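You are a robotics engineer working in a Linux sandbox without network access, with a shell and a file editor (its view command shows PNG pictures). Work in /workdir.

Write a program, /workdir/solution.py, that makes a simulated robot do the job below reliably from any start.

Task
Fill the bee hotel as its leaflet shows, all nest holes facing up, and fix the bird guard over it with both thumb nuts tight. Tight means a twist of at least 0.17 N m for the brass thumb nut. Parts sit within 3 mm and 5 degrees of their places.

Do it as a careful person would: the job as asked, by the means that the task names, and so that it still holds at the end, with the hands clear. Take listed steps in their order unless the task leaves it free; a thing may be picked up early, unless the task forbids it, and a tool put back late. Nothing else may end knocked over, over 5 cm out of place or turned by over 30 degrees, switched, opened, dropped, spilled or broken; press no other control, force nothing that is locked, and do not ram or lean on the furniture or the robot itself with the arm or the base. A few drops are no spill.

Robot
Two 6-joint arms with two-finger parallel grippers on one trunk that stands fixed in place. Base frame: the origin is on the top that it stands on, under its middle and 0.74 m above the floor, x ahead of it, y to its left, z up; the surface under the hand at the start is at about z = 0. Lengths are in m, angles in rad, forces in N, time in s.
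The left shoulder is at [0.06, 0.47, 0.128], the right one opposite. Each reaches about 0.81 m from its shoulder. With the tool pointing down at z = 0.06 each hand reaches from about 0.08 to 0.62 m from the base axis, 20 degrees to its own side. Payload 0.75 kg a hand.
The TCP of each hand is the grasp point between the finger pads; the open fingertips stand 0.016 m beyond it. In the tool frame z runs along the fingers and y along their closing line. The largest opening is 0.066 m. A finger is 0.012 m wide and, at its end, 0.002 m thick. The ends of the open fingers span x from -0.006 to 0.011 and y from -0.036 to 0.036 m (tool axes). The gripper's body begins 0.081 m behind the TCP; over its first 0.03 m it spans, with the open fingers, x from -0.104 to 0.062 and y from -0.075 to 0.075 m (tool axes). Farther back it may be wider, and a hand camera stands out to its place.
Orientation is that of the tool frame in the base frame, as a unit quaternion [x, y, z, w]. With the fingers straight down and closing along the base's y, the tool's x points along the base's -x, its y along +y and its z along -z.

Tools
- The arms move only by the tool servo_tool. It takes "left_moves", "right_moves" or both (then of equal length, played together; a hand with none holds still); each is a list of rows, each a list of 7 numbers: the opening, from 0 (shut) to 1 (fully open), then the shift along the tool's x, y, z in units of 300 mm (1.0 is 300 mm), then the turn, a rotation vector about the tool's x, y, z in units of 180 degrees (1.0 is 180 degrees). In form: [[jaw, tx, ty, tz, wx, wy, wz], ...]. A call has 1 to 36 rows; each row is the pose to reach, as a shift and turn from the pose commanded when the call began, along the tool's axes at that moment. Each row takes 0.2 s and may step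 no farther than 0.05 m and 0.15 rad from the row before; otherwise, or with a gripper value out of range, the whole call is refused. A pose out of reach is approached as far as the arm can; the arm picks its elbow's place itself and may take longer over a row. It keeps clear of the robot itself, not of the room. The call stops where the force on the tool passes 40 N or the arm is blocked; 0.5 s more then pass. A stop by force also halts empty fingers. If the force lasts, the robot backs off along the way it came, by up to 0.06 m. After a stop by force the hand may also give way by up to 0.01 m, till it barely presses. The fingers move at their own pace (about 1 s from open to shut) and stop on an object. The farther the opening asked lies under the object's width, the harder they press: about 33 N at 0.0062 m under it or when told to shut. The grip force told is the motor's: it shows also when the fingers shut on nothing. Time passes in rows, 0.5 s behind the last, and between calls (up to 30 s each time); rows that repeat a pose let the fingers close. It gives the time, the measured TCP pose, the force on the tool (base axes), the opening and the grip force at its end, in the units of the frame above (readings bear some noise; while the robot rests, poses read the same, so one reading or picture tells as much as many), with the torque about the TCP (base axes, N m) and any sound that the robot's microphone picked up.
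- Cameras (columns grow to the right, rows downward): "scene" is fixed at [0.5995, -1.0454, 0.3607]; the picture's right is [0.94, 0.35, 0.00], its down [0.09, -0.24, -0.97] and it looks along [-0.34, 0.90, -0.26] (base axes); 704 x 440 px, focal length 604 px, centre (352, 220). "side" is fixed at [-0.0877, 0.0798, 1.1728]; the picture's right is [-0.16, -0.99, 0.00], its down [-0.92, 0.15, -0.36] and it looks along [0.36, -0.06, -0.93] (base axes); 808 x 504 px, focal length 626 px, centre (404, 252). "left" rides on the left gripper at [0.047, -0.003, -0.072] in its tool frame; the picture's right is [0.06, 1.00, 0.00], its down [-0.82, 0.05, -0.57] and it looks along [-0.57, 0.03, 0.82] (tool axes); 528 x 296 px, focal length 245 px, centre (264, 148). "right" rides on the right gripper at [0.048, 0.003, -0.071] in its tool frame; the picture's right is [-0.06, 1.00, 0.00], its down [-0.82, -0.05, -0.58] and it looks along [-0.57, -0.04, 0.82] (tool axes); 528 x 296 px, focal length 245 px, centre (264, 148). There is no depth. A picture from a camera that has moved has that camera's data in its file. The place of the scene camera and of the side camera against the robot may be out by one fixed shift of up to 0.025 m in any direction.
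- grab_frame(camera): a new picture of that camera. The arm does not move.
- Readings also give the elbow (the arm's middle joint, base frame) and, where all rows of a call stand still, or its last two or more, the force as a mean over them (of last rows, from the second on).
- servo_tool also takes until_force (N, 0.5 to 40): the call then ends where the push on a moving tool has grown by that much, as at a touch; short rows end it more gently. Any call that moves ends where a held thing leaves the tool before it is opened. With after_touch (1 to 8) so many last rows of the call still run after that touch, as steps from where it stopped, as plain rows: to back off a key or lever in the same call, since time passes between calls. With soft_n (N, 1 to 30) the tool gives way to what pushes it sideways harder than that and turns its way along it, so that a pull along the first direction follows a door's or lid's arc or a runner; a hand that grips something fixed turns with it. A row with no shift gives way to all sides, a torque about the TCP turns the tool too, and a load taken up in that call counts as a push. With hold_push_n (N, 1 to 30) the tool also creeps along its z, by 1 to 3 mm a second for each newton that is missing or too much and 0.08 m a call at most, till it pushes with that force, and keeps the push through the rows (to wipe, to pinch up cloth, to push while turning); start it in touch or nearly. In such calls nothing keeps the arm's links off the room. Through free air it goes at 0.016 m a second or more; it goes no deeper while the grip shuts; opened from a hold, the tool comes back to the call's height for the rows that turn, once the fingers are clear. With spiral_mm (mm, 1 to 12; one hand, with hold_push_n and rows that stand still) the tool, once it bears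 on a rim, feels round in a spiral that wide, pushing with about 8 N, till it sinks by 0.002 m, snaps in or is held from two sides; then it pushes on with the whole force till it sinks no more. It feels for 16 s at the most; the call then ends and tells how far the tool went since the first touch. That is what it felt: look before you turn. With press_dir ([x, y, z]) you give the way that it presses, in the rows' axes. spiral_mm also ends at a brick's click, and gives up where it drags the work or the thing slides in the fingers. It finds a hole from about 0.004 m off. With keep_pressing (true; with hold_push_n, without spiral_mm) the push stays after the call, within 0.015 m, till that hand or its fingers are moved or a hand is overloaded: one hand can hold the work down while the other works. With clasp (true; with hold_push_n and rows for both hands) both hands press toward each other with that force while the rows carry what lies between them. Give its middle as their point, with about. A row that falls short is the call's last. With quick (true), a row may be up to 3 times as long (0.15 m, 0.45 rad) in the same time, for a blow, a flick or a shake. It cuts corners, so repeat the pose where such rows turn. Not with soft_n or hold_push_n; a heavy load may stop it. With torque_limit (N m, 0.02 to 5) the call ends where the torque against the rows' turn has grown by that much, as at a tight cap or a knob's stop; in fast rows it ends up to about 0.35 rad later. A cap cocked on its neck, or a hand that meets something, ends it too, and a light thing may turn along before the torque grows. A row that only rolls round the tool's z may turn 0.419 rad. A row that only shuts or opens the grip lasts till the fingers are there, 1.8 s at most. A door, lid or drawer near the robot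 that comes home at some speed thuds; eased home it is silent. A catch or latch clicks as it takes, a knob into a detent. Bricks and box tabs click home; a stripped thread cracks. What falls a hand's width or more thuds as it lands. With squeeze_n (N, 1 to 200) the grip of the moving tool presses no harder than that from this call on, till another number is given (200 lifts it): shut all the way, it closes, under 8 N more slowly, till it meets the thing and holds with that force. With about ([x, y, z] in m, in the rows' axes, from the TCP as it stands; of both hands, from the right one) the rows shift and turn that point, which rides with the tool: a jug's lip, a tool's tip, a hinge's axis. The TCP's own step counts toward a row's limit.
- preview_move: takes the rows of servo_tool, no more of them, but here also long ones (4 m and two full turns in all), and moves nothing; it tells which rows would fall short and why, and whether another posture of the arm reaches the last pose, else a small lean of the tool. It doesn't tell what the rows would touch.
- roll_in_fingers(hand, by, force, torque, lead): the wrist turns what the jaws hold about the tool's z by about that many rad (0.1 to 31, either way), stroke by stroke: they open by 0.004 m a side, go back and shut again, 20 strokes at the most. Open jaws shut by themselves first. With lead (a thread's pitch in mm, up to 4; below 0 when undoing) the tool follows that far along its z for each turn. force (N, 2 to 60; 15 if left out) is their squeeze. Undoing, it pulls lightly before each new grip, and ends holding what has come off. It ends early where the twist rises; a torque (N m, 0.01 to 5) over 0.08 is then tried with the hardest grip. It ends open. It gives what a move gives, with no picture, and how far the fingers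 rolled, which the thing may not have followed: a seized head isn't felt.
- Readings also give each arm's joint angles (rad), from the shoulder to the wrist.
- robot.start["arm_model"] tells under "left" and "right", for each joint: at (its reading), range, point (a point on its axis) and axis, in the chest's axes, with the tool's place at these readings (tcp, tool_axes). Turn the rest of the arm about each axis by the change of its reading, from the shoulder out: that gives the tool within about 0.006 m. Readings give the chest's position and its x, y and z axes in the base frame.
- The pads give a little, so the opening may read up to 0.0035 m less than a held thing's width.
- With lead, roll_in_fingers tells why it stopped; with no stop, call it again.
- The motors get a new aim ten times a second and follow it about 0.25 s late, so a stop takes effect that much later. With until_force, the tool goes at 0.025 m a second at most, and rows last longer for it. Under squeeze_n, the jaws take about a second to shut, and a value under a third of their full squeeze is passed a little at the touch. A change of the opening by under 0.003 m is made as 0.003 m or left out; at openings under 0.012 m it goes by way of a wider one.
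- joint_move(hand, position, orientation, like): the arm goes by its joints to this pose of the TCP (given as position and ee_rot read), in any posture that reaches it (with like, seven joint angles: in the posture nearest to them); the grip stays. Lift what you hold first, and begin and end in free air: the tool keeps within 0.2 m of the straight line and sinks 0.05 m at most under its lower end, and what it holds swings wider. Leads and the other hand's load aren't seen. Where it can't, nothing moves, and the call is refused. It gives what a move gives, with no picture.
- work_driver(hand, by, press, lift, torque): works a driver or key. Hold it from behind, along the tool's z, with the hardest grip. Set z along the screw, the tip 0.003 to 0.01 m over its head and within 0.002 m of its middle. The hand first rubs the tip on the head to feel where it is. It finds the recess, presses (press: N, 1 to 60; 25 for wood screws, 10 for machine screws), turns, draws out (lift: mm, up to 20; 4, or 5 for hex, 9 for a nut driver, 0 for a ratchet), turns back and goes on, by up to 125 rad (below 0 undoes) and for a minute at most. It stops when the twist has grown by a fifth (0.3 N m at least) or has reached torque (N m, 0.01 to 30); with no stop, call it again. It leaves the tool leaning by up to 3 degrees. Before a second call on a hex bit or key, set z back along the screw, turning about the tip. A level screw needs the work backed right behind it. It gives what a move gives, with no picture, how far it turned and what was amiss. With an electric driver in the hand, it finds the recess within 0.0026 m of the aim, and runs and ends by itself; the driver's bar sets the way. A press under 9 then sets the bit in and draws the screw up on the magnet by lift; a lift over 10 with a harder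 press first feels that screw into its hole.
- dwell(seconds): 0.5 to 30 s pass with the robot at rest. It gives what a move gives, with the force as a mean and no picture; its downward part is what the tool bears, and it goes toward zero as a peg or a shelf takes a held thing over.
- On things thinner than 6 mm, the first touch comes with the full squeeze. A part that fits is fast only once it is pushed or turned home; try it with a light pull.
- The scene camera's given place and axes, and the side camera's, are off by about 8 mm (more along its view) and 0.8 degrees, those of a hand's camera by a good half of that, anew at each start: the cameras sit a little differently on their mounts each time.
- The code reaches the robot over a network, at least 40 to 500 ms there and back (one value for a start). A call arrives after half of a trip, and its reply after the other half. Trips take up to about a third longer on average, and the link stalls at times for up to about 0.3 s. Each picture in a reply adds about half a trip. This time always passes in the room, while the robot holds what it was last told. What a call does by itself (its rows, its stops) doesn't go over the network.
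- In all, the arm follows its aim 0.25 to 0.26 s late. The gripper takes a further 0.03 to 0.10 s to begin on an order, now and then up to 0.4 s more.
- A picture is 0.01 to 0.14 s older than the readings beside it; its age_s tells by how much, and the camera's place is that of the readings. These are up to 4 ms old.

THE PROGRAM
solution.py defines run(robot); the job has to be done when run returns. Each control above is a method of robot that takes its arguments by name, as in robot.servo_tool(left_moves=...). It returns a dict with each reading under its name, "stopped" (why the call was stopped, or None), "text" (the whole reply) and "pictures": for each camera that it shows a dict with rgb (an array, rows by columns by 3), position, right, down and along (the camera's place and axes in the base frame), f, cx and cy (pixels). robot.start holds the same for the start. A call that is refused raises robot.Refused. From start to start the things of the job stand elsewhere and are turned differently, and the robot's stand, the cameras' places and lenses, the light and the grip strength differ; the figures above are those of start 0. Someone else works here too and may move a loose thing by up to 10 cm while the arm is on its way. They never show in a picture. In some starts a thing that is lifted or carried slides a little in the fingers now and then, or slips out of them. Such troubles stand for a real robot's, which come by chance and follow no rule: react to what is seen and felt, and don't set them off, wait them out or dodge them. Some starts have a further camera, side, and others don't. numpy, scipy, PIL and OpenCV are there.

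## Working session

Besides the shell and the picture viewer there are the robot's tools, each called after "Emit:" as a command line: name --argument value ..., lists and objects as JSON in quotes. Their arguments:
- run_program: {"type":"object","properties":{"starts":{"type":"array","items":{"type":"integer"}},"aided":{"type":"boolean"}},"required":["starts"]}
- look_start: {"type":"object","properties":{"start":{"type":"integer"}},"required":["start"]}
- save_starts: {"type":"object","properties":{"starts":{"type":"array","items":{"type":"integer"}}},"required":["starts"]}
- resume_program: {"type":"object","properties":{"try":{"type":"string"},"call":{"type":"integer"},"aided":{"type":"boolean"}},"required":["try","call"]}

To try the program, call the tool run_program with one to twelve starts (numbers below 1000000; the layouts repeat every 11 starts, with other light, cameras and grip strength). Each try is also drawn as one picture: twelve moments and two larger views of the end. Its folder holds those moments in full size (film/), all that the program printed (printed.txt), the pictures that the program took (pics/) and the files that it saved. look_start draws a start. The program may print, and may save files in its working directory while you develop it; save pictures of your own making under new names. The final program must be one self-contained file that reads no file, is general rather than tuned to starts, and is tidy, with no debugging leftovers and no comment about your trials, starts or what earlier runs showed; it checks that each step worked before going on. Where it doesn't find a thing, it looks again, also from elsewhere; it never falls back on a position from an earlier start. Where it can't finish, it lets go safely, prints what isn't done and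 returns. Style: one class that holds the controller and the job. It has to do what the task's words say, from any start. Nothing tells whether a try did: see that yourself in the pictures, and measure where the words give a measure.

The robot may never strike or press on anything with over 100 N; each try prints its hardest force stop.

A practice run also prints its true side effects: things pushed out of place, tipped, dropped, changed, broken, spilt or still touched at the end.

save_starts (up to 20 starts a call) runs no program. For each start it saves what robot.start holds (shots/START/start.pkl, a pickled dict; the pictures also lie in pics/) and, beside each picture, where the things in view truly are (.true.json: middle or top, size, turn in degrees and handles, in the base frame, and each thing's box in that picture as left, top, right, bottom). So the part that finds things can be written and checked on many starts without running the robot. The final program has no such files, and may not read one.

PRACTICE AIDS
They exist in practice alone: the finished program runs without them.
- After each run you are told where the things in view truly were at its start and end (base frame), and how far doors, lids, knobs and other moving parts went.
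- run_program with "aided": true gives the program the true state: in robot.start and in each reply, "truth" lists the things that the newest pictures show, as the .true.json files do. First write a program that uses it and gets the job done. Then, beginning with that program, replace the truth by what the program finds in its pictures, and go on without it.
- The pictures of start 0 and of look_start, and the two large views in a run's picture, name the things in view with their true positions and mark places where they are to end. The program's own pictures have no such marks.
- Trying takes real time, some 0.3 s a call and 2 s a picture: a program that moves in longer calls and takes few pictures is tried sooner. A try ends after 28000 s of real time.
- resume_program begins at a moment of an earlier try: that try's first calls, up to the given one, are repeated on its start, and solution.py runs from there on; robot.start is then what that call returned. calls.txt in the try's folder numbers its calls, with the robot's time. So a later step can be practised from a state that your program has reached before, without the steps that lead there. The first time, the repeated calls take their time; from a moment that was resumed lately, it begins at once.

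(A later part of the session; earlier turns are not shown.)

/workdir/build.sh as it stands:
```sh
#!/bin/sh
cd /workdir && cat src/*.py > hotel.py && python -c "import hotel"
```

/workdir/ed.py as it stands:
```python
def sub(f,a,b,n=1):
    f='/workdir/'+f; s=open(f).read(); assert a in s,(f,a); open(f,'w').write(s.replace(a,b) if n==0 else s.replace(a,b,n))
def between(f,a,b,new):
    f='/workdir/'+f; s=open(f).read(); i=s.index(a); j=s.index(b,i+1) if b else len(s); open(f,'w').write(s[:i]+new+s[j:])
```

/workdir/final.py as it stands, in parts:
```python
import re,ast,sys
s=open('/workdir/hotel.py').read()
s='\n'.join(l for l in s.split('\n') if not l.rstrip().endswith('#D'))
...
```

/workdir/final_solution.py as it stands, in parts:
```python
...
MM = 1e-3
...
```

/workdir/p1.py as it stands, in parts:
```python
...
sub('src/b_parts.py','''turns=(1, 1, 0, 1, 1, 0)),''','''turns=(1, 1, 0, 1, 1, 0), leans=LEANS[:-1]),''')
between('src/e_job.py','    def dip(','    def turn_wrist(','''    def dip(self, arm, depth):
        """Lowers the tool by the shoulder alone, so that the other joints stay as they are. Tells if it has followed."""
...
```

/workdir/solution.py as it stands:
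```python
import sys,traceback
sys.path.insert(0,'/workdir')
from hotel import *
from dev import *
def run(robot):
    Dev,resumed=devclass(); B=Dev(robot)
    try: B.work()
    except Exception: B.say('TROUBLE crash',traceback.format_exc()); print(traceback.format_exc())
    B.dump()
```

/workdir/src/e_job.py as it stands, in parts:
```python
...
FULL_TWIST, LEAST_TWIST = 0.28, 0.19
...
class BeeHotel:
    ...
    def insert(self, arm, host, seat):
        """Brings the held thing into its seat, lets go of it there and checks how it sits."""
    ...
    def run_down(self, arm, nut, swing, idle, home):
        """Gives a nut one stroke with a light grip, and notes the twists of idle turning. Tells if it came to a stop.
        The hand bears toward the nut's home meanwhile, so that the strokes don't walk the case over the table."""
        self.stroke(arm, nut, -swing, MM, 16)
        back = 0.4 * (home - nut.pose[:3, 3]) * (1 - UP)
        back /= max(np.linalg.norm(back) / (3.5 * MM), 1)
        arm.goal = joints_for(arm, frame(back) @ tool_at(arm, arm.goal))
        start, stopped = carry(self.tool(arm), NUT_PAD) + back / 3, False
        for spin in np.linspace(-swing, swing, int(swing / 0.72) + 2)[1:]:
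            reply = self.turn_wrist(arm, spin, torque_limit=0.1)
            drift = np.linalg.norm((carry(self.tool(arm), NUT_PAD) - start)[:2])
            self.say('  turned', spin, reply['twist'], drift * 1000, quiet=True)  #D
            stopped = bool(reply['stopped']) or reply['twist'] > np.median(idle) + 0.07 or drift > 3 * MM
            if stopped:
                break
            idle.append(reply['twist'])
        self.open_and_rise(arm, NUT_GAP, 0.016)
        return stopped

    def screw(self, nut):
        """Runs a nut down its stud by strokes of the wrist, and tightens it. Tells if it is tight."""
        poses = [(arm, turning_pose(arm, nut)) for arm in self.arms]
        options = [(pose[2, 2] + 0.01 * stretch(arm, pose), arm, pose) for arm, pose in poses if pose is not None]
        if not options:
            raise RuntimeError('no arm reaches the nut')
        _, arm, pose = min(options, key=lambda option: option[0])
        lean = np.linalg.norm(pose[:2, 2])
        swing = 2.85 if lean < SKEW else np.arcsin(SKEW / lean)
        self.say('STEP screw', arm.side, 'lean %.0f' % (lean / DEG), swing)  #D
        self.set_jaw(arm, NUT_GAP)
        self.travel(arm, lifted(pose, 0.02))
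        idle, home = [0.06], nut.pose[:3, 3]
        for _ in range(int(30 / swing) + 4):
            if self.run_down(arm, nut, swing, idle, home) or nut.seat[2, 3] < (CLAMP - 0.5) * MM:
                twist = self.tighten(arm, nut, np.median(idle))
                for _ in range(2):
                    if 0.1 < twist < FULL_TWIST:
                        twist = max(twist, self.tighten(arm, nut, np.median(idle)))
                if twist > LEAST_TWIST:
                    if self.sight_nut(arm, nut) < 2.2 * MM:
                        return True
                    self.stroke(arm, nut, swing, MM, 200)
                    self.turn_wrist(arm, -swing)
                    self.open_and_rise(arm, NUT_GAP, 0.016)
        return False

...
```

```bash
cd /workdir && cat > /tmp/fix.py <<'EOF'
import sys; sys.path.insert(0,'/workdir')
from ed import sub
sub('src/e_job.py','''                for _ in range(2):
                    if 0.1 < twist < FULL_TWIST:
''','''                for enough in np.linspace(FULL_TWIST, LEAST_TWIST, 8):
                    if 0.1 < twist < enough:
''')
sub('src/e_job.py','or drift > 3 * MM','or drift > 4 * MM')
EOF
python /tmp/fix.py && ./build.sh && python final.py && sed -n 40,650p final_solution.py
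```

```text
2437 lines []
    return pose


def flat(x, y, yaw=0.0, z=0.0):
    return frame((x, y, z), rot((0, 0, yaw)))


def inv(pose):
    return frame(-pose[:3, :3].T @ pose[:3, 3], pose[:3, :3].T)


def carry(pose, points):
    return np.asarray(points, float) @ pose[:3, :3].T + pose[:3, 3]


def nudge(step):
    """The pose that a shift and a rotation vector stand for."""
    return frame(step[:3], rot(step[3:]))


def step_of(pose):
    return np.r_[pose[:3, 3], turn_of(pose)]


def adjoint(pose):
    """Carries a small step from the axes of pose to those of its parent."""
    axes, out = pose[:3, :3], np.zeros((6, 6))
    out[:3, :3] = out[3:, 3:] = axes
    out[:3, 3:] = np.cross(pose[:3, 3], axes.T).T
    return out


def yaw_of(pose):
    return np.arctan2(pose[1, 0], pose[0, 0])


def tilt_of(pose):
    return np.arccos(np.clip(pose[2, 2], -1, 1))


def wrap(angle, period=2 * np.pi):
    return (angle + period / 2) % period - period / 2


def spread(*sigmas):
    """Covariance of a pose from three sigmas in mm and three in degrees."""
    return np.diag((np.array(sigmas, float) * [MM, MM, MM, DEG, DEG, DEG]) ** 2)


# ---------------------------------------------------------------- shapes (drawn in mm)

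def shape():
    return Rec(points=np.zeros((0, 3)), tangents=np.zeros((0, 3)), pitch=np.zeros(0),
               planes=np.zeros((0, 10, 4)), opaque=[], hulls=[], rods=[], bores=[])


def add_samples(model, points, tangents, pitch):
    model.points = np.r_[model.points, points * MM]
    model.tangents = np.r_[model.tangents, tangents]
    model.pitch = np.r_[model.pitch, np.full(len(points), pitch * MM)]


def add_line(model, *corners):
    corners = np.array(corners, float)
    for a, b in zip(corners, corners[1:]):
        length = np.linalg.norm(b - a)
        count = int(length + 0.37) + 1
        along = np.linspace(0.8, length - 0.8, count)[:, None]
        add_samples(model, a + along * (b - a) / length, np.tile((b - a) / length, (count, 1)), length / count)


def add_outline(model, polygon, z):
    add_line(model, *[(x, y, z) for x, y in list(polygon) + [polygon[0]]])


def add_uprights(model, polygon, z0, z1):
    for x, y in polygon:
        add_line(model, (x, y, z0), (x, y, z1))


def add_ring(model, x, y, z, radius):
    count = int(radius * 8 + 0.37) + 6
    angle = np.arange(count) * 2 * np.pi / count
    cos, sin, zero = np.cos(angle), np.sin(angle), np.zeros(count)
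    add_samples(model, np.c_[x + radius * cos, y + radius * sin, z + zero], np.c_[-sin, cos, zero],
                2 * np.pi * radius / count)


def add_bore(model, x, y, z, radius):
    add_ring(model, x, y, z, radius)
    model.bores.append(np.array([(a, b, z) for a, b in circle(6, 0.4 * radius, x, y) + circle(6, 1.3 * radius, x, y)]) * MM)


def add_prism(model, polygon, z0, z1, opaque=True):
    """A convex solid, which is in the way and as a rule hides what lies behind it."""
    polygon = np.array(polygon, float)
    sides = np.roll(polygon, -1, 0) - polygon
    normals = np.c_[sides[:, 1], -sides[:, 0]] / np.linalg.norm(sides, axis=1)[:, None]
    normals *= np.sign(np.sum(normals * (polygon - polygon.mean(0)), 1))[:, None]
    planes = np.tile([0, 0, 1.0, z1], (10, 1))
    planes[1] = 0, 0, -1, -z0
    planes[2:2 + len(polygon)] = np.c_[normals, np.zeros(len(polygon)), np.sum(normals * polygon, 1)]
    model.planes = np.r_[model.planes, [planes * [1, 1, 1, MM]]]
    model.opaque.append(opaque)
    model.hulls.append(np.array([(x, y, z) for z in (z0, z1) for x, y in polygon]) * MM)


def add_rod(model, x, y, radius, z0, z1, outline=True):
    add_prism(model, circle(8, radius * 1.03, x, y), z0, z1)
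    if outline:
        add_wire(model, (x, y, z0), (x, y, z1), radius)


def add_wire(model, start, end, radius):
    length = np.linalg.norm(np.subtract(end, start))
    along = np.subtract(end, start) / length
    axis = start + np.linspace(1, length - 1, int(length + 0.37))[:, None] * along
    model.rods.append((axis * MM, along, radius * MM))


def circle(count, radius, x=0.0, y=0.0, phase=0.0):
    angles = phase + np.arange(count) * 2 * np.pi / count
    return [(x + radius * np.cos(a), y + radius * np.sin(a)) for a in angles]


def rectangle(x0, x1, y0, y1):
    return [(x0, y0), (x1, y0), (x1, y1), (x0, y1)]


def add_solid(model, polygon, z0, z1, foot=True):
    add_prism(model, polygon, z0, z1)
    add_outline(model, polygon, z1)
    add_uprights(model, polygon, z0, z1)
    if foot:
        add_outline(model, polygon, z0)


# ---------------------------------------------------------------- pictures

def project(view, points):
    """Pixels of points given in the camera's axes."""
    return points[..., :2] / np.maximum(points[..., 2:], 1e-3) * view.f + view.centre


def sample(image, pixels):
    grid = pixels.reshape(-1, pixels.shape[-2], 2).astype(np.float32)
    values = cv2.remap(image, grid, None, cv2.INTER_LINEAR, borderMode=cv2.BORDER_REPLICATE)
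    return values.reshape(pixels.shape[:-1] + image.shape[2:])


def open_view(picture):
    rgb = picture['rgb'].astype(np.float32)
    return Rec(rgb=rgb, f=picture['f'], centre=np.array([picture['cx'], picture['cy']]) - 0.5,
               size=np.array(rgb.shape[1::-1]), smooth=cv2.GaussianBlur(rgb, (0, 0), 0.6),
               told=frame(picture['position'], Rotation.from_matrix(
                   np.c_[picture['right'], picture['down'], picture['along']]).as_matrix()),
               free=np.ones(rgb.shape[:2], np.float32), fields={})


def hidden(model, pose, points, margin):
    """Which points (camera axes) lie behind the solids of a model grown by margin."""
    if not len(points):
        return np.zeros(0, bool)
    back = inv(pose)
    eye = back[:3, 3]
    rays = carry(back, points) - eye
    planes = model.planes[model.opaque]
    normals = planes[..., :3]
    room = (planes[..., 3] + margin - normals @ eye)[..., None]
    rate = normals @ rays.T
    rate[np.abs(rate) < 1e-9] = 1e-9
    cross = room / rate
    enter = np.where(rate < 0, cross, 0).max(1)
    leave = np.where(rate > 0, cross, 1).min(1)
    return (enter < leave).any(0)


def contour(model, pose):
    """A model's edge samples together with the outlines of its rods as the camera sees them."""
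    points, tangents, pitch = [model.points], [model.tangents], [model.pitch]
    eye = inv(pose)[:3, 3]
    for axis, along, radius in model.rods:
        toward = eye - axis[0] - along * ((eye - axis[0]) @ along)
        distance = max(np.linalg.norm(toward), radius)
        toward, cos = toward / distance, radius / distance
        sideways = np.cross(along, toward) * np.sqrt(1 - cos ** 2)
        points += [axis + radius * (toward * cos + sideways), axis + radius * (toward * cos - sideways)]
        tangents.append(np.tile(along, (2 * len(axis), 1)))
        pitch.append(np.full(2 * len(axis), MM))
    return np.concatenate(points), np.concatenate(tangents), np.concatenate(pitch)


def seen_edges(view, model, pose, others=(), spacing=3.0, apart=2.0):
    """Evenly spaced samples of the edges of a model that the camera can see."""
    points, tangents, pitch = contour(model, pose)
    local = carry(pose, points)
    pixels = project(view, local)
    run = project(view, local + tangents @ pose[:3, :3].T * pitch[:, None]) - pixels
    length = np.linalg.norm(run, axis=1)
    inside = (local[:, 2] > 0.02) & (pixels > 2).all(1) & (pixels < view.size - 3).all(1)
    inside &= length > 0.15 * pitch * view.f / np.maximum(local[:, 2], 0.02)
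    keep = np.flatnonzero(np.diff(np.floor(np.cumsum(length * inside) / spacing), prepend=0) > 0)
    keep = keep[view.free[pixels[keep, 1].round().astype(int), pixels[keep, 0].round().astype(int)] > 0.5]
    keep = keep[~hidden(model, pose, local[keep], -0.25 * MM)]
    for other, other_pose in others:
        keep = keep[~hidden(other, other_pose, local[keep], 0.7 * MM)]
    normals = run[keep, ::-1] * [1, -1] / length[keep, None]
    if apart and len(keep):
        a, b = cKDTree(pixels[keep]).query_pairs(apart + 1, output_type='ndarray').T
        across = np.abs(np.sum((pixels[keep[a]] - pixels[keep[b]]) * normals[a], 1))
        twin = (np.abs(np.sum(normals[a] * normals[b], 1)) > 0.97) & (across > 0.5) & (across < apart)
        lone = np.setdiff1d(np.arange(len(keep)), np.r_[a[twin], b[twin]])
        keep, normals = keep[lone], normals[lone]
    return Rec(index=keep, points=points[keep], pixels=pixels[keep], normals=normals)


def pixel_rates(view, pose, points):
    """How the pixels of a model's points move with a small step of its pose (n, 2, 6)."""
    local = carry(pose, points)
    lens = np.zeros((len(points), 2, 3))
    lens[:, 0, 0] = lens[:, 1, 1] = view.f / local[:, 2]
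    lens[:, :, 2] = -view.f * local[:, :2] / local[:, 2:] ** 2
    shift = lens @ pose[:3, :3]
    return np.concatenate([shift, np.cross(points[:, None, :], shift)], 2)


def edge_offsets(view, edges, reach):
    """For each sample, the way along its normal to the likeliest edge, and that edge's strength."""
    offsets = np.arange(-reach - 1, reach + 1.01, 0.5)
    line = edges.pixels[:, None] + offsets[None, :, None] * edges.normals[:, None]
    side = (edges.normals[:, ::-1] * [1, -1])[:, None]
    profile = (2 * sample(view.smooth, line) + sample(view.smooth, line + side)
               + sample(view.smooth, line - side)) / 4
    slope = np.linalg.norm(profile[:, 2:] - profile[:, :-2], axis=2) * (sample(view.free, line)[:, 1:-1] > 0.5)
    before, at, after = slope[:, :-2], slope[:, 1:-1], slope[:, 2:]
    offsets = offsets[2:-2]
    merit = (at >= before) * (at > after) * (before > 0) * (after > 0) * at / (at + 25)
    best = np.argmax(merit * np.exp(-0.5 * (offsets / (0.7 * reach)) ** 2), 1)
    pick = np.arange(len(best)), best
    fine = 0.25 * (after[pick] - before[pick]) / np.maximum(2 * at[pick] - before[pick] - after[pick], 1e-6)
    return offsets[best] + np.clip(fine, -0.25, 0.25), at[pick] * (merit[pick] > 0)


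def edge_field(view, blur):
    """Edge direction (doubled angle) times a saturating strength, blurred."""
    if blur not in view.fields:
        if blur:
            view.fields[blur] = cv2.GaussianBlur(edge_field(view, 0), (0, 0), blur)
        else:
            gx = cv2.Sobel(view.smooth, cv2.CV_32F, 1, 0) / 8
            gy = cv2.Sobel(view.smooth, cv2.CV_32F, 0, 1) / 8
            xx, yy, xy = (gx * gx).sum(2), (gy * gy).sum(2), (gx * gy).sum(2)
            view.fields[0] = np.dstack([xx - yy, 2 * xy]) * (view.free / (xx + yy + 9 ** 2))[..., None]
    return view.fields[blur]


def search_pose(view, model, pose, cov, others, rng, count=1500):
    """Anneals a cloud of poses drawn from cov onto the picture's edges."""
    edges = seen_edges(view, model, pose, others, apart=0)
    if len(edges.index) < 8:
        return pose
    some = rng.permutation(len(edges.index))[:220]
    pixels, normals = edges.pixels[some], edges.normals[some]
    root = np.linalg.cholesky(cov + 1e-14 * np.eye(6))
    rates = pixel_rates(view, pose, edges.points[some]) @ root
    doubled = np.c_[normals[:, 0] ** 2 - normals[:, 1] ** 2, 2 * normals[:, 0] * normals[:, 1]]
    power = np.einsum('nij,nik->jk', rates, rates) / len(some)
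    cloud = rng.normal(size=(count, 6)) * 1.3
    cloud[0] = 0
    wide = np.sqrt(np.trace(power))
    for blur in [b for b in (6, 4, 3, 2, 1.5) if b < wide / 1.5] + [1, 1]:
        moved = pixels + (cloud @ rates.reshape(-1, 6).T).reshape(len(cloud), -1, 2)
        score = np.einsum('kni,ni->k', sample(edge_field(view, blur), moved), doubled) / len(some)
        score = score / max(score.max(), 1e-6) - 0.006 * (cloud ** 2).sum(1)
        elite = cloud[np.argsort(-score)[:count // 25]]
        jitter = np.linalg.cholesky(np.linalg.inv(power / (0.4 * blur) ** 2 + 3 * np.eye(6)))
        cloud = np.r_[elite, np.repeat(elite, 16, 0) + rng.normal(size=(16 * len(elite), 6)) @ jitter.T]
    return pose @ nudge(root @ cloud[0])


def edge_terms(view, model, pose, others, reach, apart=2.0):
    """For each edge sample: its offset in pixels, its strength, its weight, and how it moves with the pose."""
    edges = seen_edges(view, model, pose, others, apart=apart)
    if len(edges.index) < 6:
        return np.zeros((0, 9))
    offsets, strength = edge_offsets(view, edges, reach)
    trust = strength ** 2 / (strength ** 2 + 12 ** 2) * min(1.0, 60 / len(offsets)) ** 0.5 / 0.6 ** 2
    return np.c_[offsets, strength, trust, np.einsum('ni,nij->nj', edges.normals, pixel_rates(view, pose, edges.points))]


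def refine(terms_at, pose, prior, cov, reaches):
    """Robust least squares on edge terms. Gives the pose, what the pictures tell of it, and the share matched."""
    stiffness = np.linalg.inv(cov)
    for reach in reaches:
        terms = terms_at(pose, reach)
        if not len(terms):
            return Rec(pose=pose, info=np.zeros((6, 6)), match=0.0, count=0, miss=0.0)
        (offsets, strength, trust), rates = terms[:, :3].T, terms[:, 3:]
        drift, step = step_of(inv(prior) @ pose), np.zeros(6)
        for width in (0.8 * reach, 0.5 * reach, 0.35 * reach, 0.3 * reach):
            weight = trust / (1 + ((offsets - rates @ step) / width) ** 2) ** 2
            info = (rates.T * weight) @ rates
            step = np.linalg.solve(info + stiffness, rates.T @ (weight * offsets) - stiffness @ drift)
        match = np.mean((np.abs(offsets - rates @ step) < 0.8) * np.clip(strength / 8, 0, 1))
        pose = pose @ nudge(step)
    drift = step_of(inv(prior) @ pose)
    return Rec(pose=pose, info=info, match=match, count=len(terms), miss=np.sqrt(drift @ stiffness @ drift))


def refine_pose(view, model, pose, prior, cov, others=(), reaches=(3, 2, 1.5, 1.5)):
    return refine(lambda pose, reach: edge_terms(view, model, pose, others, reach), pose, prior, cov, reaches)


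def evidence(fit):
    return fit.count * (fit.match - 0.55)


def fit_pose(view, model, prior, cov, others=(), tries=2):
    """The pose of a model in the camera's axes, from a prior and its covariance in the model's axes."""
    rng = np.random.default_rng(0)
    starts = [prior] + [search_pose(view, model, prior, cov, others, rng) for _ in range(tries)]
    fits = [refine_pose(view, model, start, prior, cov, others, (4, 3, 2, 1.5, 1.5)) for start in starts]
    most = max(fit.count for fit in fits)
    return max(fits, key=lambda fit: fit.match * (fit.count / max(most, 1)) ** 0.5 - 0.002 * fit.miss ** 2)


# ---------------------------------------------------------------- the things of the job (mm)

RIM, FLOOR, POST, STUD, POST_X, BAR = 72.0, 12.0, 116.0, 137.0, 103.0, 7.0
CLAMP, THREAD = 122.0, 127.7  # a nut's height when it is tight, and where its thread takes
CELL_X, CELL_Y, GROOVE_X, HOLE_XY = 64.0, 32.0, 32.0, 12.5
LEANS = (0, 10, 20, 28, 35, 42, 50, -10, -20)  # of the fingers in a grip, in degrees


def case_shape():
    model = shape()
    near, far = GROOVE_X - 7.5, GROOVE_X + 7.5
    quarter = [(near, 57), (near, 62.5), (far, 62.5), (far, 57), (89, 57), (89, 7.5), (94.5, 7.5)]
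    half = quarter + [(x, -y) for x, y in quarter[::-1]]
    inner = half + [(-x, y) for x, y in half[::-1]]
    wide, deep = 111.4, 75.4
    add_outline(model, inner, RIM)
    add_outline(model, rectangle(-wide, wide, -deep, deep), RIM)
    add_uprights(model, inner, FLOOR, RIM)
    add_uprights(model, [(-wide, -deep), (wide, -deep)], 0, RIM)
    add_outline(model, rectangle(-89, 89, -57, 57), FLOOR)
    add_line(model, (-wide, deep, 0), (-wide, -deep, 0), (wide, -deep, 0), (wide, deep, 0))
    add_prism(model, [(-wide, -deep), (wide, -deep), (wide, deep), (0, 140), (-wide, deep)], 0, FLOOR)
    for s in (-1, 1):
        add_prism(model, rectangle(-wide, wide, s * 62.5, s * deep), 0, RIM)
        add_prism(model, rectangle(s * 94.5, s * wide, -deep, deep), 0, RIM)
        add_prism(model, rectangle(-near, near, s * 57, s * deep), 0, RIM)
        for t in (-1, 1):
            add_prism(model, rectangle(t * far, t * wide, s * 57, s * deep), 0, RIM)
            add_prism(model, rectangle(t * 89, t * wide, s * 7.5, s * deep), 0, RIM)
        roof = [(0, 140), (s * 128, 65.4), (s * 134, 75.7), (0, 153)]
        add_prism(model, roof, 0, 94.7)
        add_line(model, *[(x, y, 94.7) for x, y in roof])
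        add_uprights(model, roof[1:3], 0, 94.7)
        add_rod(model, s * POST_X, 0, 6, RIM, POST)
        add_ring(model, s * POST_X, 0, POST, 6)
        add_rod(model, s * POST_X, 0, 2.95, POST, STUD)
    return model


def long_shape():
    """Its two notches open upward and have chamfered mouths."""
    model = shape()
    board = rectangle(-93.5, 93.5, -7, 7)
    add_prism(model, board, 0, 30)
    add_outline(model, board, 0)
    add_uprights(model, board, 0, 60)
    steps = [-93.5, -GROOVE_X - 7.5, -GROOVE_X + 7.5, GROOVE_X - 7.5, GROOVE_X + 7.5, 93.5]
    for i in (0, 2, 4):
        top = rectangle(steps[i] + 1.5 * (i > 0), steps[i + 1] - 1.5 * (i < 4), -7, 7)
        add_prism(model, rectangle(steps[i], steps[i + 1], -7, 7), 30, 58)
        add_prism(model, top, 30, 60)
        add_outline(model, top, 60)
    for i in (1, 3):
        notch = rectangle(steps[i], steps[i + 1], -7, 7)
        add_outline(model, notch, 30)
        add_uprights(model, notch, 30, 58)
    for x in steps[1:5]:
        add_line(model, (x, -7, 58), (x, 7, 58))
    return model


def short_shape():
    model = shape()
    add_solid(model, rectangle(-61.5, 61.5, -7, 7), 30, 60, foot=False)
    add_outline(model, rectangle(-7.5, 7.5, -7, 7), 30)
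    for s in (-1, 1):
        leg = rectangle(s * 7.5, s * 61.5, -7, 7)
        add_prism(model, leg, 0, 60)
        add_outline(model, leg, 0)
        add_uprights(model, leg, 0, 30)
    return model


def loft_shape():
    """The origin lies under the knob."""
    model = shape()
    add_solid(model, [(-100.5, -22), (100.5, -22), (100.5, -18.5), (0, 39.4), (-100.5, -18.5)], 0, 54.8)
    add_rod(model, 0, 0, 7.8, 55, 82)
    add_ring(model, 0, 0, 80, 8)
    for s in (-1, 1):
        add_outline(model, rectangle(s * 27.3, s * 33, -16.8, 10.7), 55)
        add_outline(model, rectangle(s * 52.4, s * 58.1, -16.8, -3.8), 55)
    return model


def guard_shape():
    model = shape()
    add_solid(model, rectangle(-114, 114, -11, 11), 0, BAR)
    add_solid(model, rectangle(-70.5, 70.5, -7.8, 7.8), BAR, 20, foot=False)
    add_prism(model, rectangle(-91.5, 91.5, -59.5, 59.5), 0.2, 5, opaque=False)
    for s in (-1, 1):
        add_ring(model, s * POST_X, 0, BAR, 3.05)
        add_wire(model, (-87, s * 57.9, 3.9), (87, s * 57.9, 3.9), 1.4)
        add_wire(model, (s * 90, -55, 3.9), (s * 90, 55, 3.9), 1.4)
        add_wire(model, (-88, s * 33.8, 3.9), (88, s * 33.8, 3.9), 0.55)
    for x in np.arange(-3, 4) * 22.55:
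        add_wire(model, (x, -56, 3.9), (x, 56, 3.9), 0.55)
    return model


def block_shape(height, places, radius):
    model = shape()
    add_solid(model, rectangle(-24, 24, -24, 24), 0, height)
    for x in places:
        for y in places:
            add_bore(model, x, y, height, radius)
    return model


def log_shape():
    model = shape()
    add_rod(model, 0, 0, 24, 0, 80)
    add_ring(model, 0, 0, 0, 24)
    add_ring(model, 0, 0, 80, 24)
    for x, y in [(0, 0)] + circle(6, 13.5):
        add_bore(model, x, y, 80, 2.9)
    return model


def bundle_shape(rings, radius, bore):
    model = shape()
    for x, y in [(0, 0)] + [place for ring in rings for place in circle(*ring)]:
        add_bore(model, x, y, 80.5, bore)
    for x, y in circle(*rings[-1]):
        add_rod(model, x, y, radius, 0, 80)
        add_ring(model, x, y, 0, radius)
    add_rod(model, 0, 0, rings[-1][1], 0, 80, outline=False)
    return model


def round_shape(radius, bottom, top):
    model = shape()
    add_rod(model, 0, 0, radius, bottom, top)
    for z in (bottom, top):
        add_ring(model, 0, 0, z, radius)
    return model


def tube_shape():
    model = round_shape(6, 0, 84)
    add_bore(model, 0, 0, 84, 4)
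    return model


def nut_shape():
    model = round_shape(12.7, 4, 14)
    add_ring(model, 0, 0, 14, 2.9)
    add_rod(model, 0, 0, 6.3, 0, 4, outline=False)
    add_ring(model, 0, 0, 0, 6.3)
    add_ring(model, 0, 0, 0, 2.9)
    return model


def rack_shape():
    model = shape()
    add_solid(model, rectangle(-85.6, 85.6, -18.3, 18.3), 0, 22.7)
    return model


def finger_shape(gap):
    """The edges of the fingers that the hand's camera sees against the room, in the tool's axes."""
    model = shape()
    half = gap / MM / 2
    for s in (-1, 1):
        add_line(model, (14.25, s * (half + 13.9), -12), (8.56, s * (half + 1.86), 16))
        add_line(model, (8.56, s * half, 16), (-1.33, s * half, 16.1), (-15.5, s * (half + 3.86), -24))
    return model


def finger_hulls(gap):
    half = gap / MM / 2
    blade = [(x, y, 16) for x in (-1.3, 8.6) for y in (0, 1.9)] + [(x, y, -42) for x in (-22, 20.4) for y in (5, 27)]
    root = [(x, y, z) for x, z in ((26.4, -42), (23, -38), (-9, -38), (-9, -60), (21, -60)) for y in (2, 45)]
    return [(np.array(hull) + [0, half, 0]) * [MM, s * MM, MM] for s in (-1, 1) for hull in (blade, root)]


def leaflet_shape(slope=60 * DEG):
    """A wedge whose z runs along the front edge, y up and x away from the reader."""
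    model = shape()
    x, y = 297 * np.cos(slope), 297 * np.sin(slope)
    add_prism(model, [(0, 0), (x, 0), (x, y)], -210, 210)
    add_line(model, (0, 0.6, -210), (0, 0.6, 210), (x, y + 0.6, 210), (x, y + 0.6, -210), (0, 0.6, -210))
    for z in (-210, 210):
        add_line(model, (0, 0.6, z), (40, 0.6, z))
    return model


def fixtures_shape(arms):
    """The table, the arms' feet and the mast."""
    model = shape()
    add_prism(model, rectangle(-2000, 2000, -2000, 2000), -100, 0)
    for radius, height in ((56, 25), (42, 90), (30, 700)):
        add_rod(model, 0, 0, radius, 0, height)
    for arm in arms:
        add_rod(model, *arm.shoulder[:2] / MM, 105, 0, 25)
        add_rod(model, *arm.shoulder[:2] / MM, 85, 0, 170)
    return model


def define(model, level, folds, count=1, rest=np.eye(4)):
    """A kind of thing. It is sought by its edges at the height level, and looks the same folds times in a turn."""
    corners = np.concatenate(model.hulls)
    points, middle = np.r_[model.points[::6], corners], (corners.min(0) + corners.max(0)) / 2
    return Rec(model=model, level=level * MM, folds=folds, count=count, rest=rest, turns=None,
               corners=corners, middle=middle, height=corners[:, 2].max(),
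               radius=np.linalg.norm(corners[:, :2], axis=1).max(), balls=np.c_[points, np.zeros(len(points))])


def part(model, level, folds, width, holds, foot, slack, count=1, facings=2, entry=RIM, drop=0, squeeze=200, pad=9,
         spots=None, turns=(1, 1, 0, 1, 1, 2), leans=LEANS):
    """A kind of part. It is gripped across width at one of the points holds, the first being the best.

    Its foot meets the mouth of its seat at the height entry, with slack to each side, and it may slide the last drop.
    When it has fallen it is gripped at one of the spots. With its x, y, z, -x, -y or -z upward, turns tells how many
    quarter turns stand it up.
    """
    kind = define(model, level, folds, count)
    vars(kind).update(width=width * MM, holds=np.array(holds) * MM, foot=np.c_[foot, np.zeros(len(foot))] * MM,
                      slack=slack * MM, facings=facings, entry=entry * MM, drop=drop * MM, squeeze=squeeze,
                      pad=np.array([2.5, 0, pad]) * MM, spots=np.array(spots or holds) * MM, turns=turns,
                      leans=np.array(leans) * DEG)
    return kind


def divider(model, length, holds, spots, count):
    return part(model, 60, 2, 14, [(x, 0, z) for z in (38, 48) for x in holds], rectangle(-length / 2, length / 2, -7, 7),
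                0.5, count, spots=[(x, 0, 30) for x in spots], turns=(1, 2, 0, 1, 2, 2))


def filling(model, height, folds, width):
    square = folds == 4
    return part(model, height, folds, width, [(0, 0, height - 15)], rectangle(-24, 24, -24, 24) if square else [(0, 0)],
                1, facings=4 if square else 24, drop=9, spots=[(0, 0, height / 2 + z) for z in (0, -12, 12, -25, 25)])


KINDS = {
    'case': define(case_shape(), RIM, 1),
    'leaflet': define(leaflet_shape(), 0.6, 1, rest=frame(axes=rot((np.pi / 2, 0, 0)))),
    'rack': define(rack_shape(), 22.7, 2),
    'long divider': divider(long_shape(), 187, [0], [0, -16, 16, -52, 52], 1),
    'short divider': divider(short_shape(), 123, [-22, 22], [-17, 17, -40, 40], 2),
    'loft': part(loft_shape(), 55, 1, 16, [(0, 0, 66)], [(-100, -22), (100, -22), (0, 39)], 1.2, facings=24, entry=94.7),
    'guard': part(guard_shape(), BAR, 2, 16, [(0, 0, 16)], [(-POST_X, 0), (POST_X, 0)], 0.7, entry=STUD,
                  turns=(9, 9, 0, 9, 9, 9)),
    'tube holder': filling(block_shape(76, (-HOLE_XY, HOLE_XY), 6.2), 76, 4, 48),
    'oak block': filling(block_shape(80, (-15, 0, 15), 3.4), 80, 4, 48),
    'blue block': filling(block_shape(80, (-16.5, -5.5, 5.5, 16.5), 1.7), 80, 4, 48),
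    'birch log': filling(log_shape(), 80, 6, 48),
    'bamboo bundle': filling(bundle_shape([(6, 15.6)], 7.8, 4.87), 80, 6, 47),
    'reed bundle': filling(bundle_shape([(6, 9.4), (12, 18.7)], 4.8, 2.78), 80, 6, 47),
    'tube': part(tube_shape(), 84, 24, 12, [(0, 0, 52)], [(0, 0)], 0.5, count=4, facings=24, entry=FLOOR + 76, drop=23,
                 squeeze=8, spots=[(0, 0, z) for z in (42, 28, 56, 14, 70)], turns=(1, 1, 0, 1, 1, 0), leans=LEANS[:-1]),
    'nut': part(nut_shape(), 14, 24, 25, [(0, 0, 9)], [(0, 0)], 0.6, count=2, facings=24, entry=STUD, pad=10.5,
                spots=[(0, 0, z) for z in (9, 7, 11, 5.5)])}
CASE = KINDS['case'].model


def make_thing(name, pose):
    """A thing that sits in another has that for its host, and its seat in the host's axes.

    Its berths are the hosts and seats into which it may have slipped, and tried holds the grips taken where it stands.
    """
    return Rec(name=name, kind=KINDS[name], model=KINDS[name].model, pose=pose, host=None, seat=None, lost=False,
               berths=[], tried=[])


def heights(kind, pose):
    return carry(pose, kind.corners)[:, 2]


def stands(thing):
    """Whether a thing sits in a seat, or upright on the table."""
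    return bool(thing.host) or (tilt_of(thing.pose) < 6 * DEG and thing.pose[2, 3] < 5 * MM)


def seat(x, y, yaw=0.0, z=FLOOR):
    return flat(x * MM, y * MM, yaw * DEG, z * MM)


# What the leaflet shows, in its order: each part with its seat in the case, whose roof lies toward +y.
FILLING = [
    ('long divider', seat(0, 0)), ('short divider', seat(-GROOVE_X, 0, 90)), ('short divider', seat(GROOVE_X, 0, 90)),
    ('loft', seat(0, 98.7)),
    ('bamboo bundle', seat(-CELL_X, CELL_Y)), ('blue block', seat(0, CELL_Y)), ('reed bundle', seat(CELL_X, CELL_Y)),
    ('oak block', seat(-CELL_X, -CELL_Y)), ('tube holder', seat(0, -CELL_Y)), ('birch log', seat(CELL_X, -CELL_Y))]
```

```bash
cd /workdir && cat src/d_find.py; grep -n "#" final_solution.py | grep -v -- "-----"
```

```text
# ---------------------------------------------------------------- calibration

def mask_fingers(view, camera):
    free = np.ones(view.free.shape, np.uint8)
    for hull in finger_hulls(view.gap):
        pixels = project(view, carry(inv(camera), hull))
        cv2.fillConvexPoly(free, cv2.convexHull(pixels.round().astype(np.int32)), 0)
    view.free, view.fields = cv2.erode(free, np.ones((5, 5), np.uint8)).astype(np.float32), {}


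def sighting(fit, floor, **facts):
    """A fit together with the weights of its six errors."""
    cov = np.linalg.inv(fit.info + 1e-3 * np.eye(6)) + floor
    return Rec(pose=fit.pose, root=np.linalg.cholesky(np.linalg.inv(cov)).T, **facts)


def sight_fingers(arm, views):
    """Finds the tool in the camera's axes from the mean of several pictures, in which the room is blurred away."""
    view = Rec(**vars(views[0]))
    view.smooth = np.mean([each.smooth for each in views], 0)
    view.free, view.fields = np.ones_like(view.free), {}
    prior = inv(arm.told_camera)
    lever = adjoint(arm.told_camera)
    fit = fit_pose(view, finger_shape(view.gap), prior, lever @ spread(4, 4, 4, 0.4, 0.4, 0.4) @ lever.T, tries=6)
    return sighting(fit, spread(0.2, 0.1, 0.3, 0.2, 0.2, 0.2), side=arm.side, read=None, match=fit.match)


def arm_errors(arm, state):
    """The state holds the case's x, y and yaw, then for each arm its joint offsets, its camera's place and its foot's."""
    own = state[3:].reshape(2, 17)[int(arm.side == 'right')]
    foot = frame(arm.shoulder) @ nudge(np.r_[own[12:], 0]) @ frame(-arm.shoulder)
    return own[:6], arm.told_camera @ nudge(own[6:12]), foot


def case_in_view(arms, state, side, read):
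    arm = arms[side == 'right']
    offsets, camera, foot = arm_errors(arm, state)
    if read is None:
        return inv(camera)
    return inv(foot @ forward(arm, read + offsets) @ camera) @ flat(*state[:3])


def solve_calibration(arms, state, sightings):
    """The state that best explains the sightings, and its covariance."""
    centre = np.r_[state[:3], np.zeros(34)]
    own = np.r_[np.array([1.5, 0.6, 0.6, 2.8, 2.2, 2.2]) * DEG, [4 * MM] * 3, [0.4 * DEG] * 3,
                6 * MM, 6 * MM, 2 * MM, [0.25 * DEG] * 2]
    width = np.r_[0.1, 0.1, 0.3, own, own]

    def errors(x):
        parts = [seen.root @ step_of(inv(seen.pose) @ case_in_view(arms, x, seen.side, seen.read)) for seen in sightings]
        return np.concatenate([part / (1 + part @ part / 25) ** 0.25 for part in parts] + [(x - centre) / width])

    result = least_squares(errors, state, x_scale=width, method='lm', ftol=1e-4)
    return result.x, np.linalg.inv(result.jac.T @ result.jac)


def expect_case(arms, state, cov, view):
    pose = case_in_view(arms, state, view.side, view.read)
    rates = np.array([step_of(inv(pose) @ case_in_view(arms, state + step, view.side, view.read)) / 1e-5
                      for step in 1e-5 * np.eye(len(state))]).T
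    return pose, rates @ cov @ rates.T + spread(1, 1, 1, 0.3, 0.3, 0.3)


# ---------------------------------------------------------------- finding things in level slices of the room

def make_grid(low, high, pitch):
    return Rec(origin=np.array(low, float), pitch=pitch, size=tuple(int(n) for n in np.ceil(np.subtract(high, low) / pitch)))


def level_slice(view, height, grid):
    """What a picture shows of the level plane at this height, and how well it shows each place."""
    back = inv(view.camera)
    lens = np.array([[view.f, 0, view.centre[0]], [0, view.f, view.centre[1]], [0, 0, 1]])
    warp = lens @ np.c_[back[:3, :2] * grid.pitch, carry(back, np.r_[grid.origin, height])]
    flags = cv2.INTER_LINEAR | cv2.WARP_INVERSE_MAP
    image = cv2.warpPerspective(view.rgb, warp, grid.size, flags=flags, borderMode=cv2.BORDER_REPLICATE)
    x, y = np.arange(grid.size[0], dtype=np.float32)[None], np.arange(grid.size[1], dtype=np.float32)[:, None]
    ahead = warp[2, 0] * x + warp[2, 1] * y + warp[2, 2] > 0.02
    free = cv2.erode(((cv2.warpPerspective(view.free, warp, grid.size, flags=flags) > 0.99) & ahead).astype(np.uint8), None)
    eye = view.camera[:3, 3] - np.r_[grid.origin, height]
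    upright = eye[2] ** 2 / ((x * grid.pitch - eye[0]) ** 2 + (y * grid.pitch - eye[1]) ** 2 + eye[2] ** 2)
    return image, (free * upright ** 2 * (upright > 0.25)).astype(np.float32)


def slice_edges(image):
    image = cv2.GaussianBlur(image, (0, 0), 0.6)
    gx, gy = cv2.Sobel(image, cv2.CV_32F, 1, 0) / 8, cv2.Sobel(image, cv2.CV_32F, 0, 1) / 8
    xx, yy, xy = (np.einsum('ijk,ijk->ij', a, b) for a, b in ((gx, gx), (gy, gy), (gx, gy)))
    return np.dstack([xx - yy, 2 * xy]) / (xx + yy + 10 ** 2)[..., None]


def match_outline(field, grid, kind, yaws, count):
    """The likeliest level poses of a kind of thing, judged by its edges at one height."""
    points, tangents = carry(kind.rest, kind.model.points), kind.model.tangents @ kind.rest[:3, :3].T
    level = (np.abs(points[:, 2] - kind.level) < 0.7 * MM) & (np.abs(tangents[:, 2]) < 0.1)
    points, tangents, weight = points[level], tangents[level], kind.model.pitch[level] / kind.model.pitch[level].sum()
    half = int(np.hypot(*points[:, :2].T).max() / grid.pitch) + 2
    channels = cv2.split(field)
    best, best_yaw = np.full(field.shape[:2], -1.0, np.float32), np.zeros(field.shape[:2])
    for yaw in yaws:
        cells = (carry(flat(0, 0, yaw), points) / grid.pitch + half).round().astype(int)
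        angle = 2 * (np.arctan2(tangents[:, 1], tangents[:, 0]) + yaw)
        score = 0
        for channel, part in zip(channels, (np.cos(angle), np.sin(angle))):
            kernel = np.zeros((2 * half + 1,) * 2, np.float32)
            np.add.at(kernel, (cells[:, 1], cells[:, 0]), -part * weight)
            score = score + cv2.filter2D(channel, -1, kernel, borderType=cv2.BORDER_CONSTANT)
        best_yaw[score > best] = yaw
        best = np.maximum(best, score)
    rows, columns = np.nonzero(best == cv2.dilate(best, np.ones((9, 9), np.uint8)))
    order = np.argsort(-best[rows, columns])[:count]
    return [Rec(score=best[r, c], pose=flat(*(grid.origin + grid.pitch * np.array([c, r])), best_yaw[r, c]) @ kind.rest)
            for r, c in zip(rows[order], columns[order])]


def first_sight_of_case(views):
    """A rough pose of the case, and the views in the order of how well they show it."""
    grid = make_grid((0, -0.35), (0.7, 0.45), 0.005)
    guesses = []
    for view in views:
        image, weight = level_slice(view, RIM * MM, grid)
        field = cv2.GaussianBlur(slice_edges(image) * (weight > 0.1)[..., None], (0, 0), 0.8)
        guesses.append(match_outline(field, grid, KINDS['case'], np.arange(0, 180, 6) * DEG, 1)[0])
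        guesses[-1].view = view

    def agree(a, b):
        step = step_of(inv(a.pose) @ b.pose)
        return np.linalg.norm(step[:2]) < 0.07 and abs(wrap(step[5], np.pi)) < 15 * DEG

    lead = max(guesses, key=lambda a: a.score ** 3 + sum(b.score ** 3 for b in guesses if agree(a, b)))
    guesses.sort(key=lambda guess: -guess.score - agree(guess, lead))
    ways = []
    for yaw in (yaw_of(lead.pose), yaw_of(lead.pose) + np.pi):
        merit = 0
        for guess in guesses[:4]:
            pose = flat(*guess.pose[:2, 3], yaw + wrap(yaw_of(guess.pose) - yaw, np.pi))
            fit = fit_pose(guess.view, CASE, inv(guess.view.camera) @ pose, spread(6, 6, 10, 3, 3, 3), tries=3)
            merit += (fit.match - 0.4) * fit.count
        ways.append((merit, yaw))
    return np.r_[lead.pose[:2, 3], max(ways)[1]], [guess.view for guess in guesses]


def calibrate(arms, state, sightings, views):
    """Takes in the views of the case one by one, so that each narrows the search in the next."""
    state, cov = solve_calibration(arms, state, sightings)
    for view in views + views:
        if any(seen.read is view.read for seen in sightings):
            continue
        pose, doubt = expect_case(arms, state, cov, view)
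        if len(seen_edges(view, CASE, pose).index) < 90:
            continue
        if not any(seen.read is not None for seen in sightings):
            doubt = spread(20, 20, 12, 3, 3, 4)
        fit = fit_pose(view, CASE, pose, doubt, tries=2 if doubt[0, 0] < (4 * MM) ** 2 else 8)
        if fit.match > 0.62 and fit.count > 80:
            sightings.append(sighting(fit, spread(0.3, 0.3, 0.3, 0.08, 0.08, 0.08), side=view.side, read=view.read))
            state, cov = solve_calibration(arms, state, sightings)
    for arm in arms:
        arm.offsets, arm.camera, arm.foot = arm_errors(arm, state)
    return state


def merged_edges(views, height, grid):
    """The mean edges of several pictures at one height. Only what lies at that height stays sharp."""
    edges, total = 0, np.full(grid.size[::-1], 1e-3, np.float32)
    for view in views:
        image, weight = level_slice(view, height, grid)
        weight = weight ** 1.5
        edges, total = edges + slice_edges(image) * weight[..., None], total + weight
    return edges / total[..., None]


def in_own_axes(pose, cov):
    """A covariance in the room's axes, put into the axes of a thing."""
    turn = adjoint(frame(axes=pose[:3, :3].T))
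    return turn @ cov @ turn.T


def seen_from(view, things):
    return [(thing.model, inv(view.camera) @ thing.pose) for thing in things]


def settle_pose(views, model, pose, others=(), most=5):
    """Moves a level pose onto the edges in the views that show it best. Gives it with the share of edges matched."""
    def shown(view):
        return len(seen_edges(view, model, inv(view.camera) @ pose, seen_from(view, others)).index)

    views = sorted(views, key=lambda view: np.linalg.norm(view.camera[:3, 3] - pose[:3, 3]))[:3 * most]
    views = sorted(views, key=shown)[-most:]
    for doubt, reaches in ((spread(2, 2, 0.7, 0.3, 0.3, 3), (3, 2, 1.5)), (spread(1, 1, 1, 0.3, 0.3, 1), (2, 1.5))):
        priors = [inv(view.camera) @ pose for view in views]
        fits = [refine_pose(view, model, prior, prior, in_own_axes(pose, doubt), seen_from(view, others), reaches)
                for view, prior in zip(views, priors)]
        weights = np.array([fit.match ** 2 * fit.count for fit in fits]) + 1e-6
        pose = kept_level(pose, np.average([step_of(inv(prior) @ fit.pose) for prior, fit in zip(priors, fits)], 0, weights))
    return pose, sum(fit.match * fit.count for fit in fits) / (sum(fit.count for fit in fits) + 8)


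def levelled(pose, height=0.0):
    return flat(pose[0, 3], pose[1, 3], yaw_of(pose), height)


def kept_level(pose, step):
    """The pose after that part of a step, given in its own axes, which slides and turns it on the table."""
    shift, turn = step.reshape(2, 3) @ pose[:3, :3].T
    return frame(pose[:3, 3] + shift * (1 - UP), rot(turn * UP) @ pose[:3, :3])


def overlap(thing, other):
    """Whether the two would have to stand in the same place."""
    def inside(a, b):
        corners = carry(a.pose, np.concatenate(a.model.hulls))
        points = (corners.mean(0) + (corners - corners.mean(0)) * np.array([0, 0.4, 0.7])[:, None, None]).reshape(-1, 3)
        points[:, 2] = 0.25 * MM
        return clearance(solids([b]), np.c_[points, np.zeros(len(points))]) < 0
    return inside(thing, other) or inside(other, thing)


def find_leaflet(views):
    """The leaflet stands behind the work and faces the robot."""
    kind, grid = KINDS['leaflet'], make_grid((0.35, -0.6), (0.7, 0.75), 0.004)
    guesses = match_outline(merged_edges(views, kind.level, grid), grid, kind, np.arange(-25, 25, 1.2) * DEG, 5)
    fits = [settle_pose(views, kind.model, guess.pose) + (guess.score,) for guess in guesses]
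    pose, match, _ = max(fits, key=lambda fit: fit[1] + 0.5 * fit[2])
    return [make_thing('leaflet', pose)] * bool(match > 0.55)


def level_guesses(views, names, known, low, high):
    """Things of these names as they might stand upright on the table between low and high, each with its match."""
    fields, guesses = {}, []
    for name in sorted(set(names)):
        kind = KINDS[name]
        grid = make_grid(low, high, 0.00125 if kind.radius < 0.04 else 0.002)
        if (kind.level, grid.pitch) not in fields:
            fields[kind.level, grid.pitch] = merged_edges(views, kind.level, grid)
        yaws = np.arange(0, 2 * np.pi / kind.folds, 1.8 * grid.pitch / kind.radius)
        tried = 0
        for guess in match_outline(fields[kind.level, grid.pitch], grid, kind, yaws, 40):
            thing = make_thing(name, guess.pose)
            if tried < 3 + names.count(name) and not any(overlap(thing, other) for other in known):
                tried += 1
                thing.pose, thing.match = settle_pose(views, kind.model, guess.pose, known)
                thing.score = guess.score
                guesses.append(thing)
    return guesses


def find_things(views, names, known):
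    """Seeks the things of these names on the table, the best fits first and no two in one place."""
    guesses = level_guesses(views, names, known, (0.02, -0.66), (0.76, 0.62))
    found, wanted = [], list(names)
    for thing in sorted(guesses, key=lambda guess: -guess.match - 0.5 * guess.score):
        if thing.name in wanted and not any(overlap(thing, other) for other in found):
            found.append(thing)
            wanted.remove(thing.name)
    return found
369:CLAMP, THREAD = 122.0, 127.7  # a nut's height when it is tight, and where its thread takes
371:LEANS = (0, 10, 20, 28, 35, 42, 50, -10, -20)  # of the fingers in a grip, in degrees
645:# What the leaflet shows, in its order: each part with its seat in the case, whose roof lies toward +y.
1683:# Where each hand looks from: degrees toward the other arm, radius, spin and lean.
1692:# Where a part is tried when it doesn't go in at once: along the pads and across them.
1695:# The twist on a nut in N m: what is aimed at, and the least that counts as tight.
1697:# The opening for a regrip of a nut, and how far its pads may slant when the tool has to lean.
```

```bash
cd /workdir && cp final_solution.py solution.py && mkdir -p old/src_025 && cp src/*.py old/src_025/ && cp solution.py old/solution_025.py && md5sum solution.py
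```

```text
409c77031cd7e39b3da3e5f52a26ed15  solution.py
```

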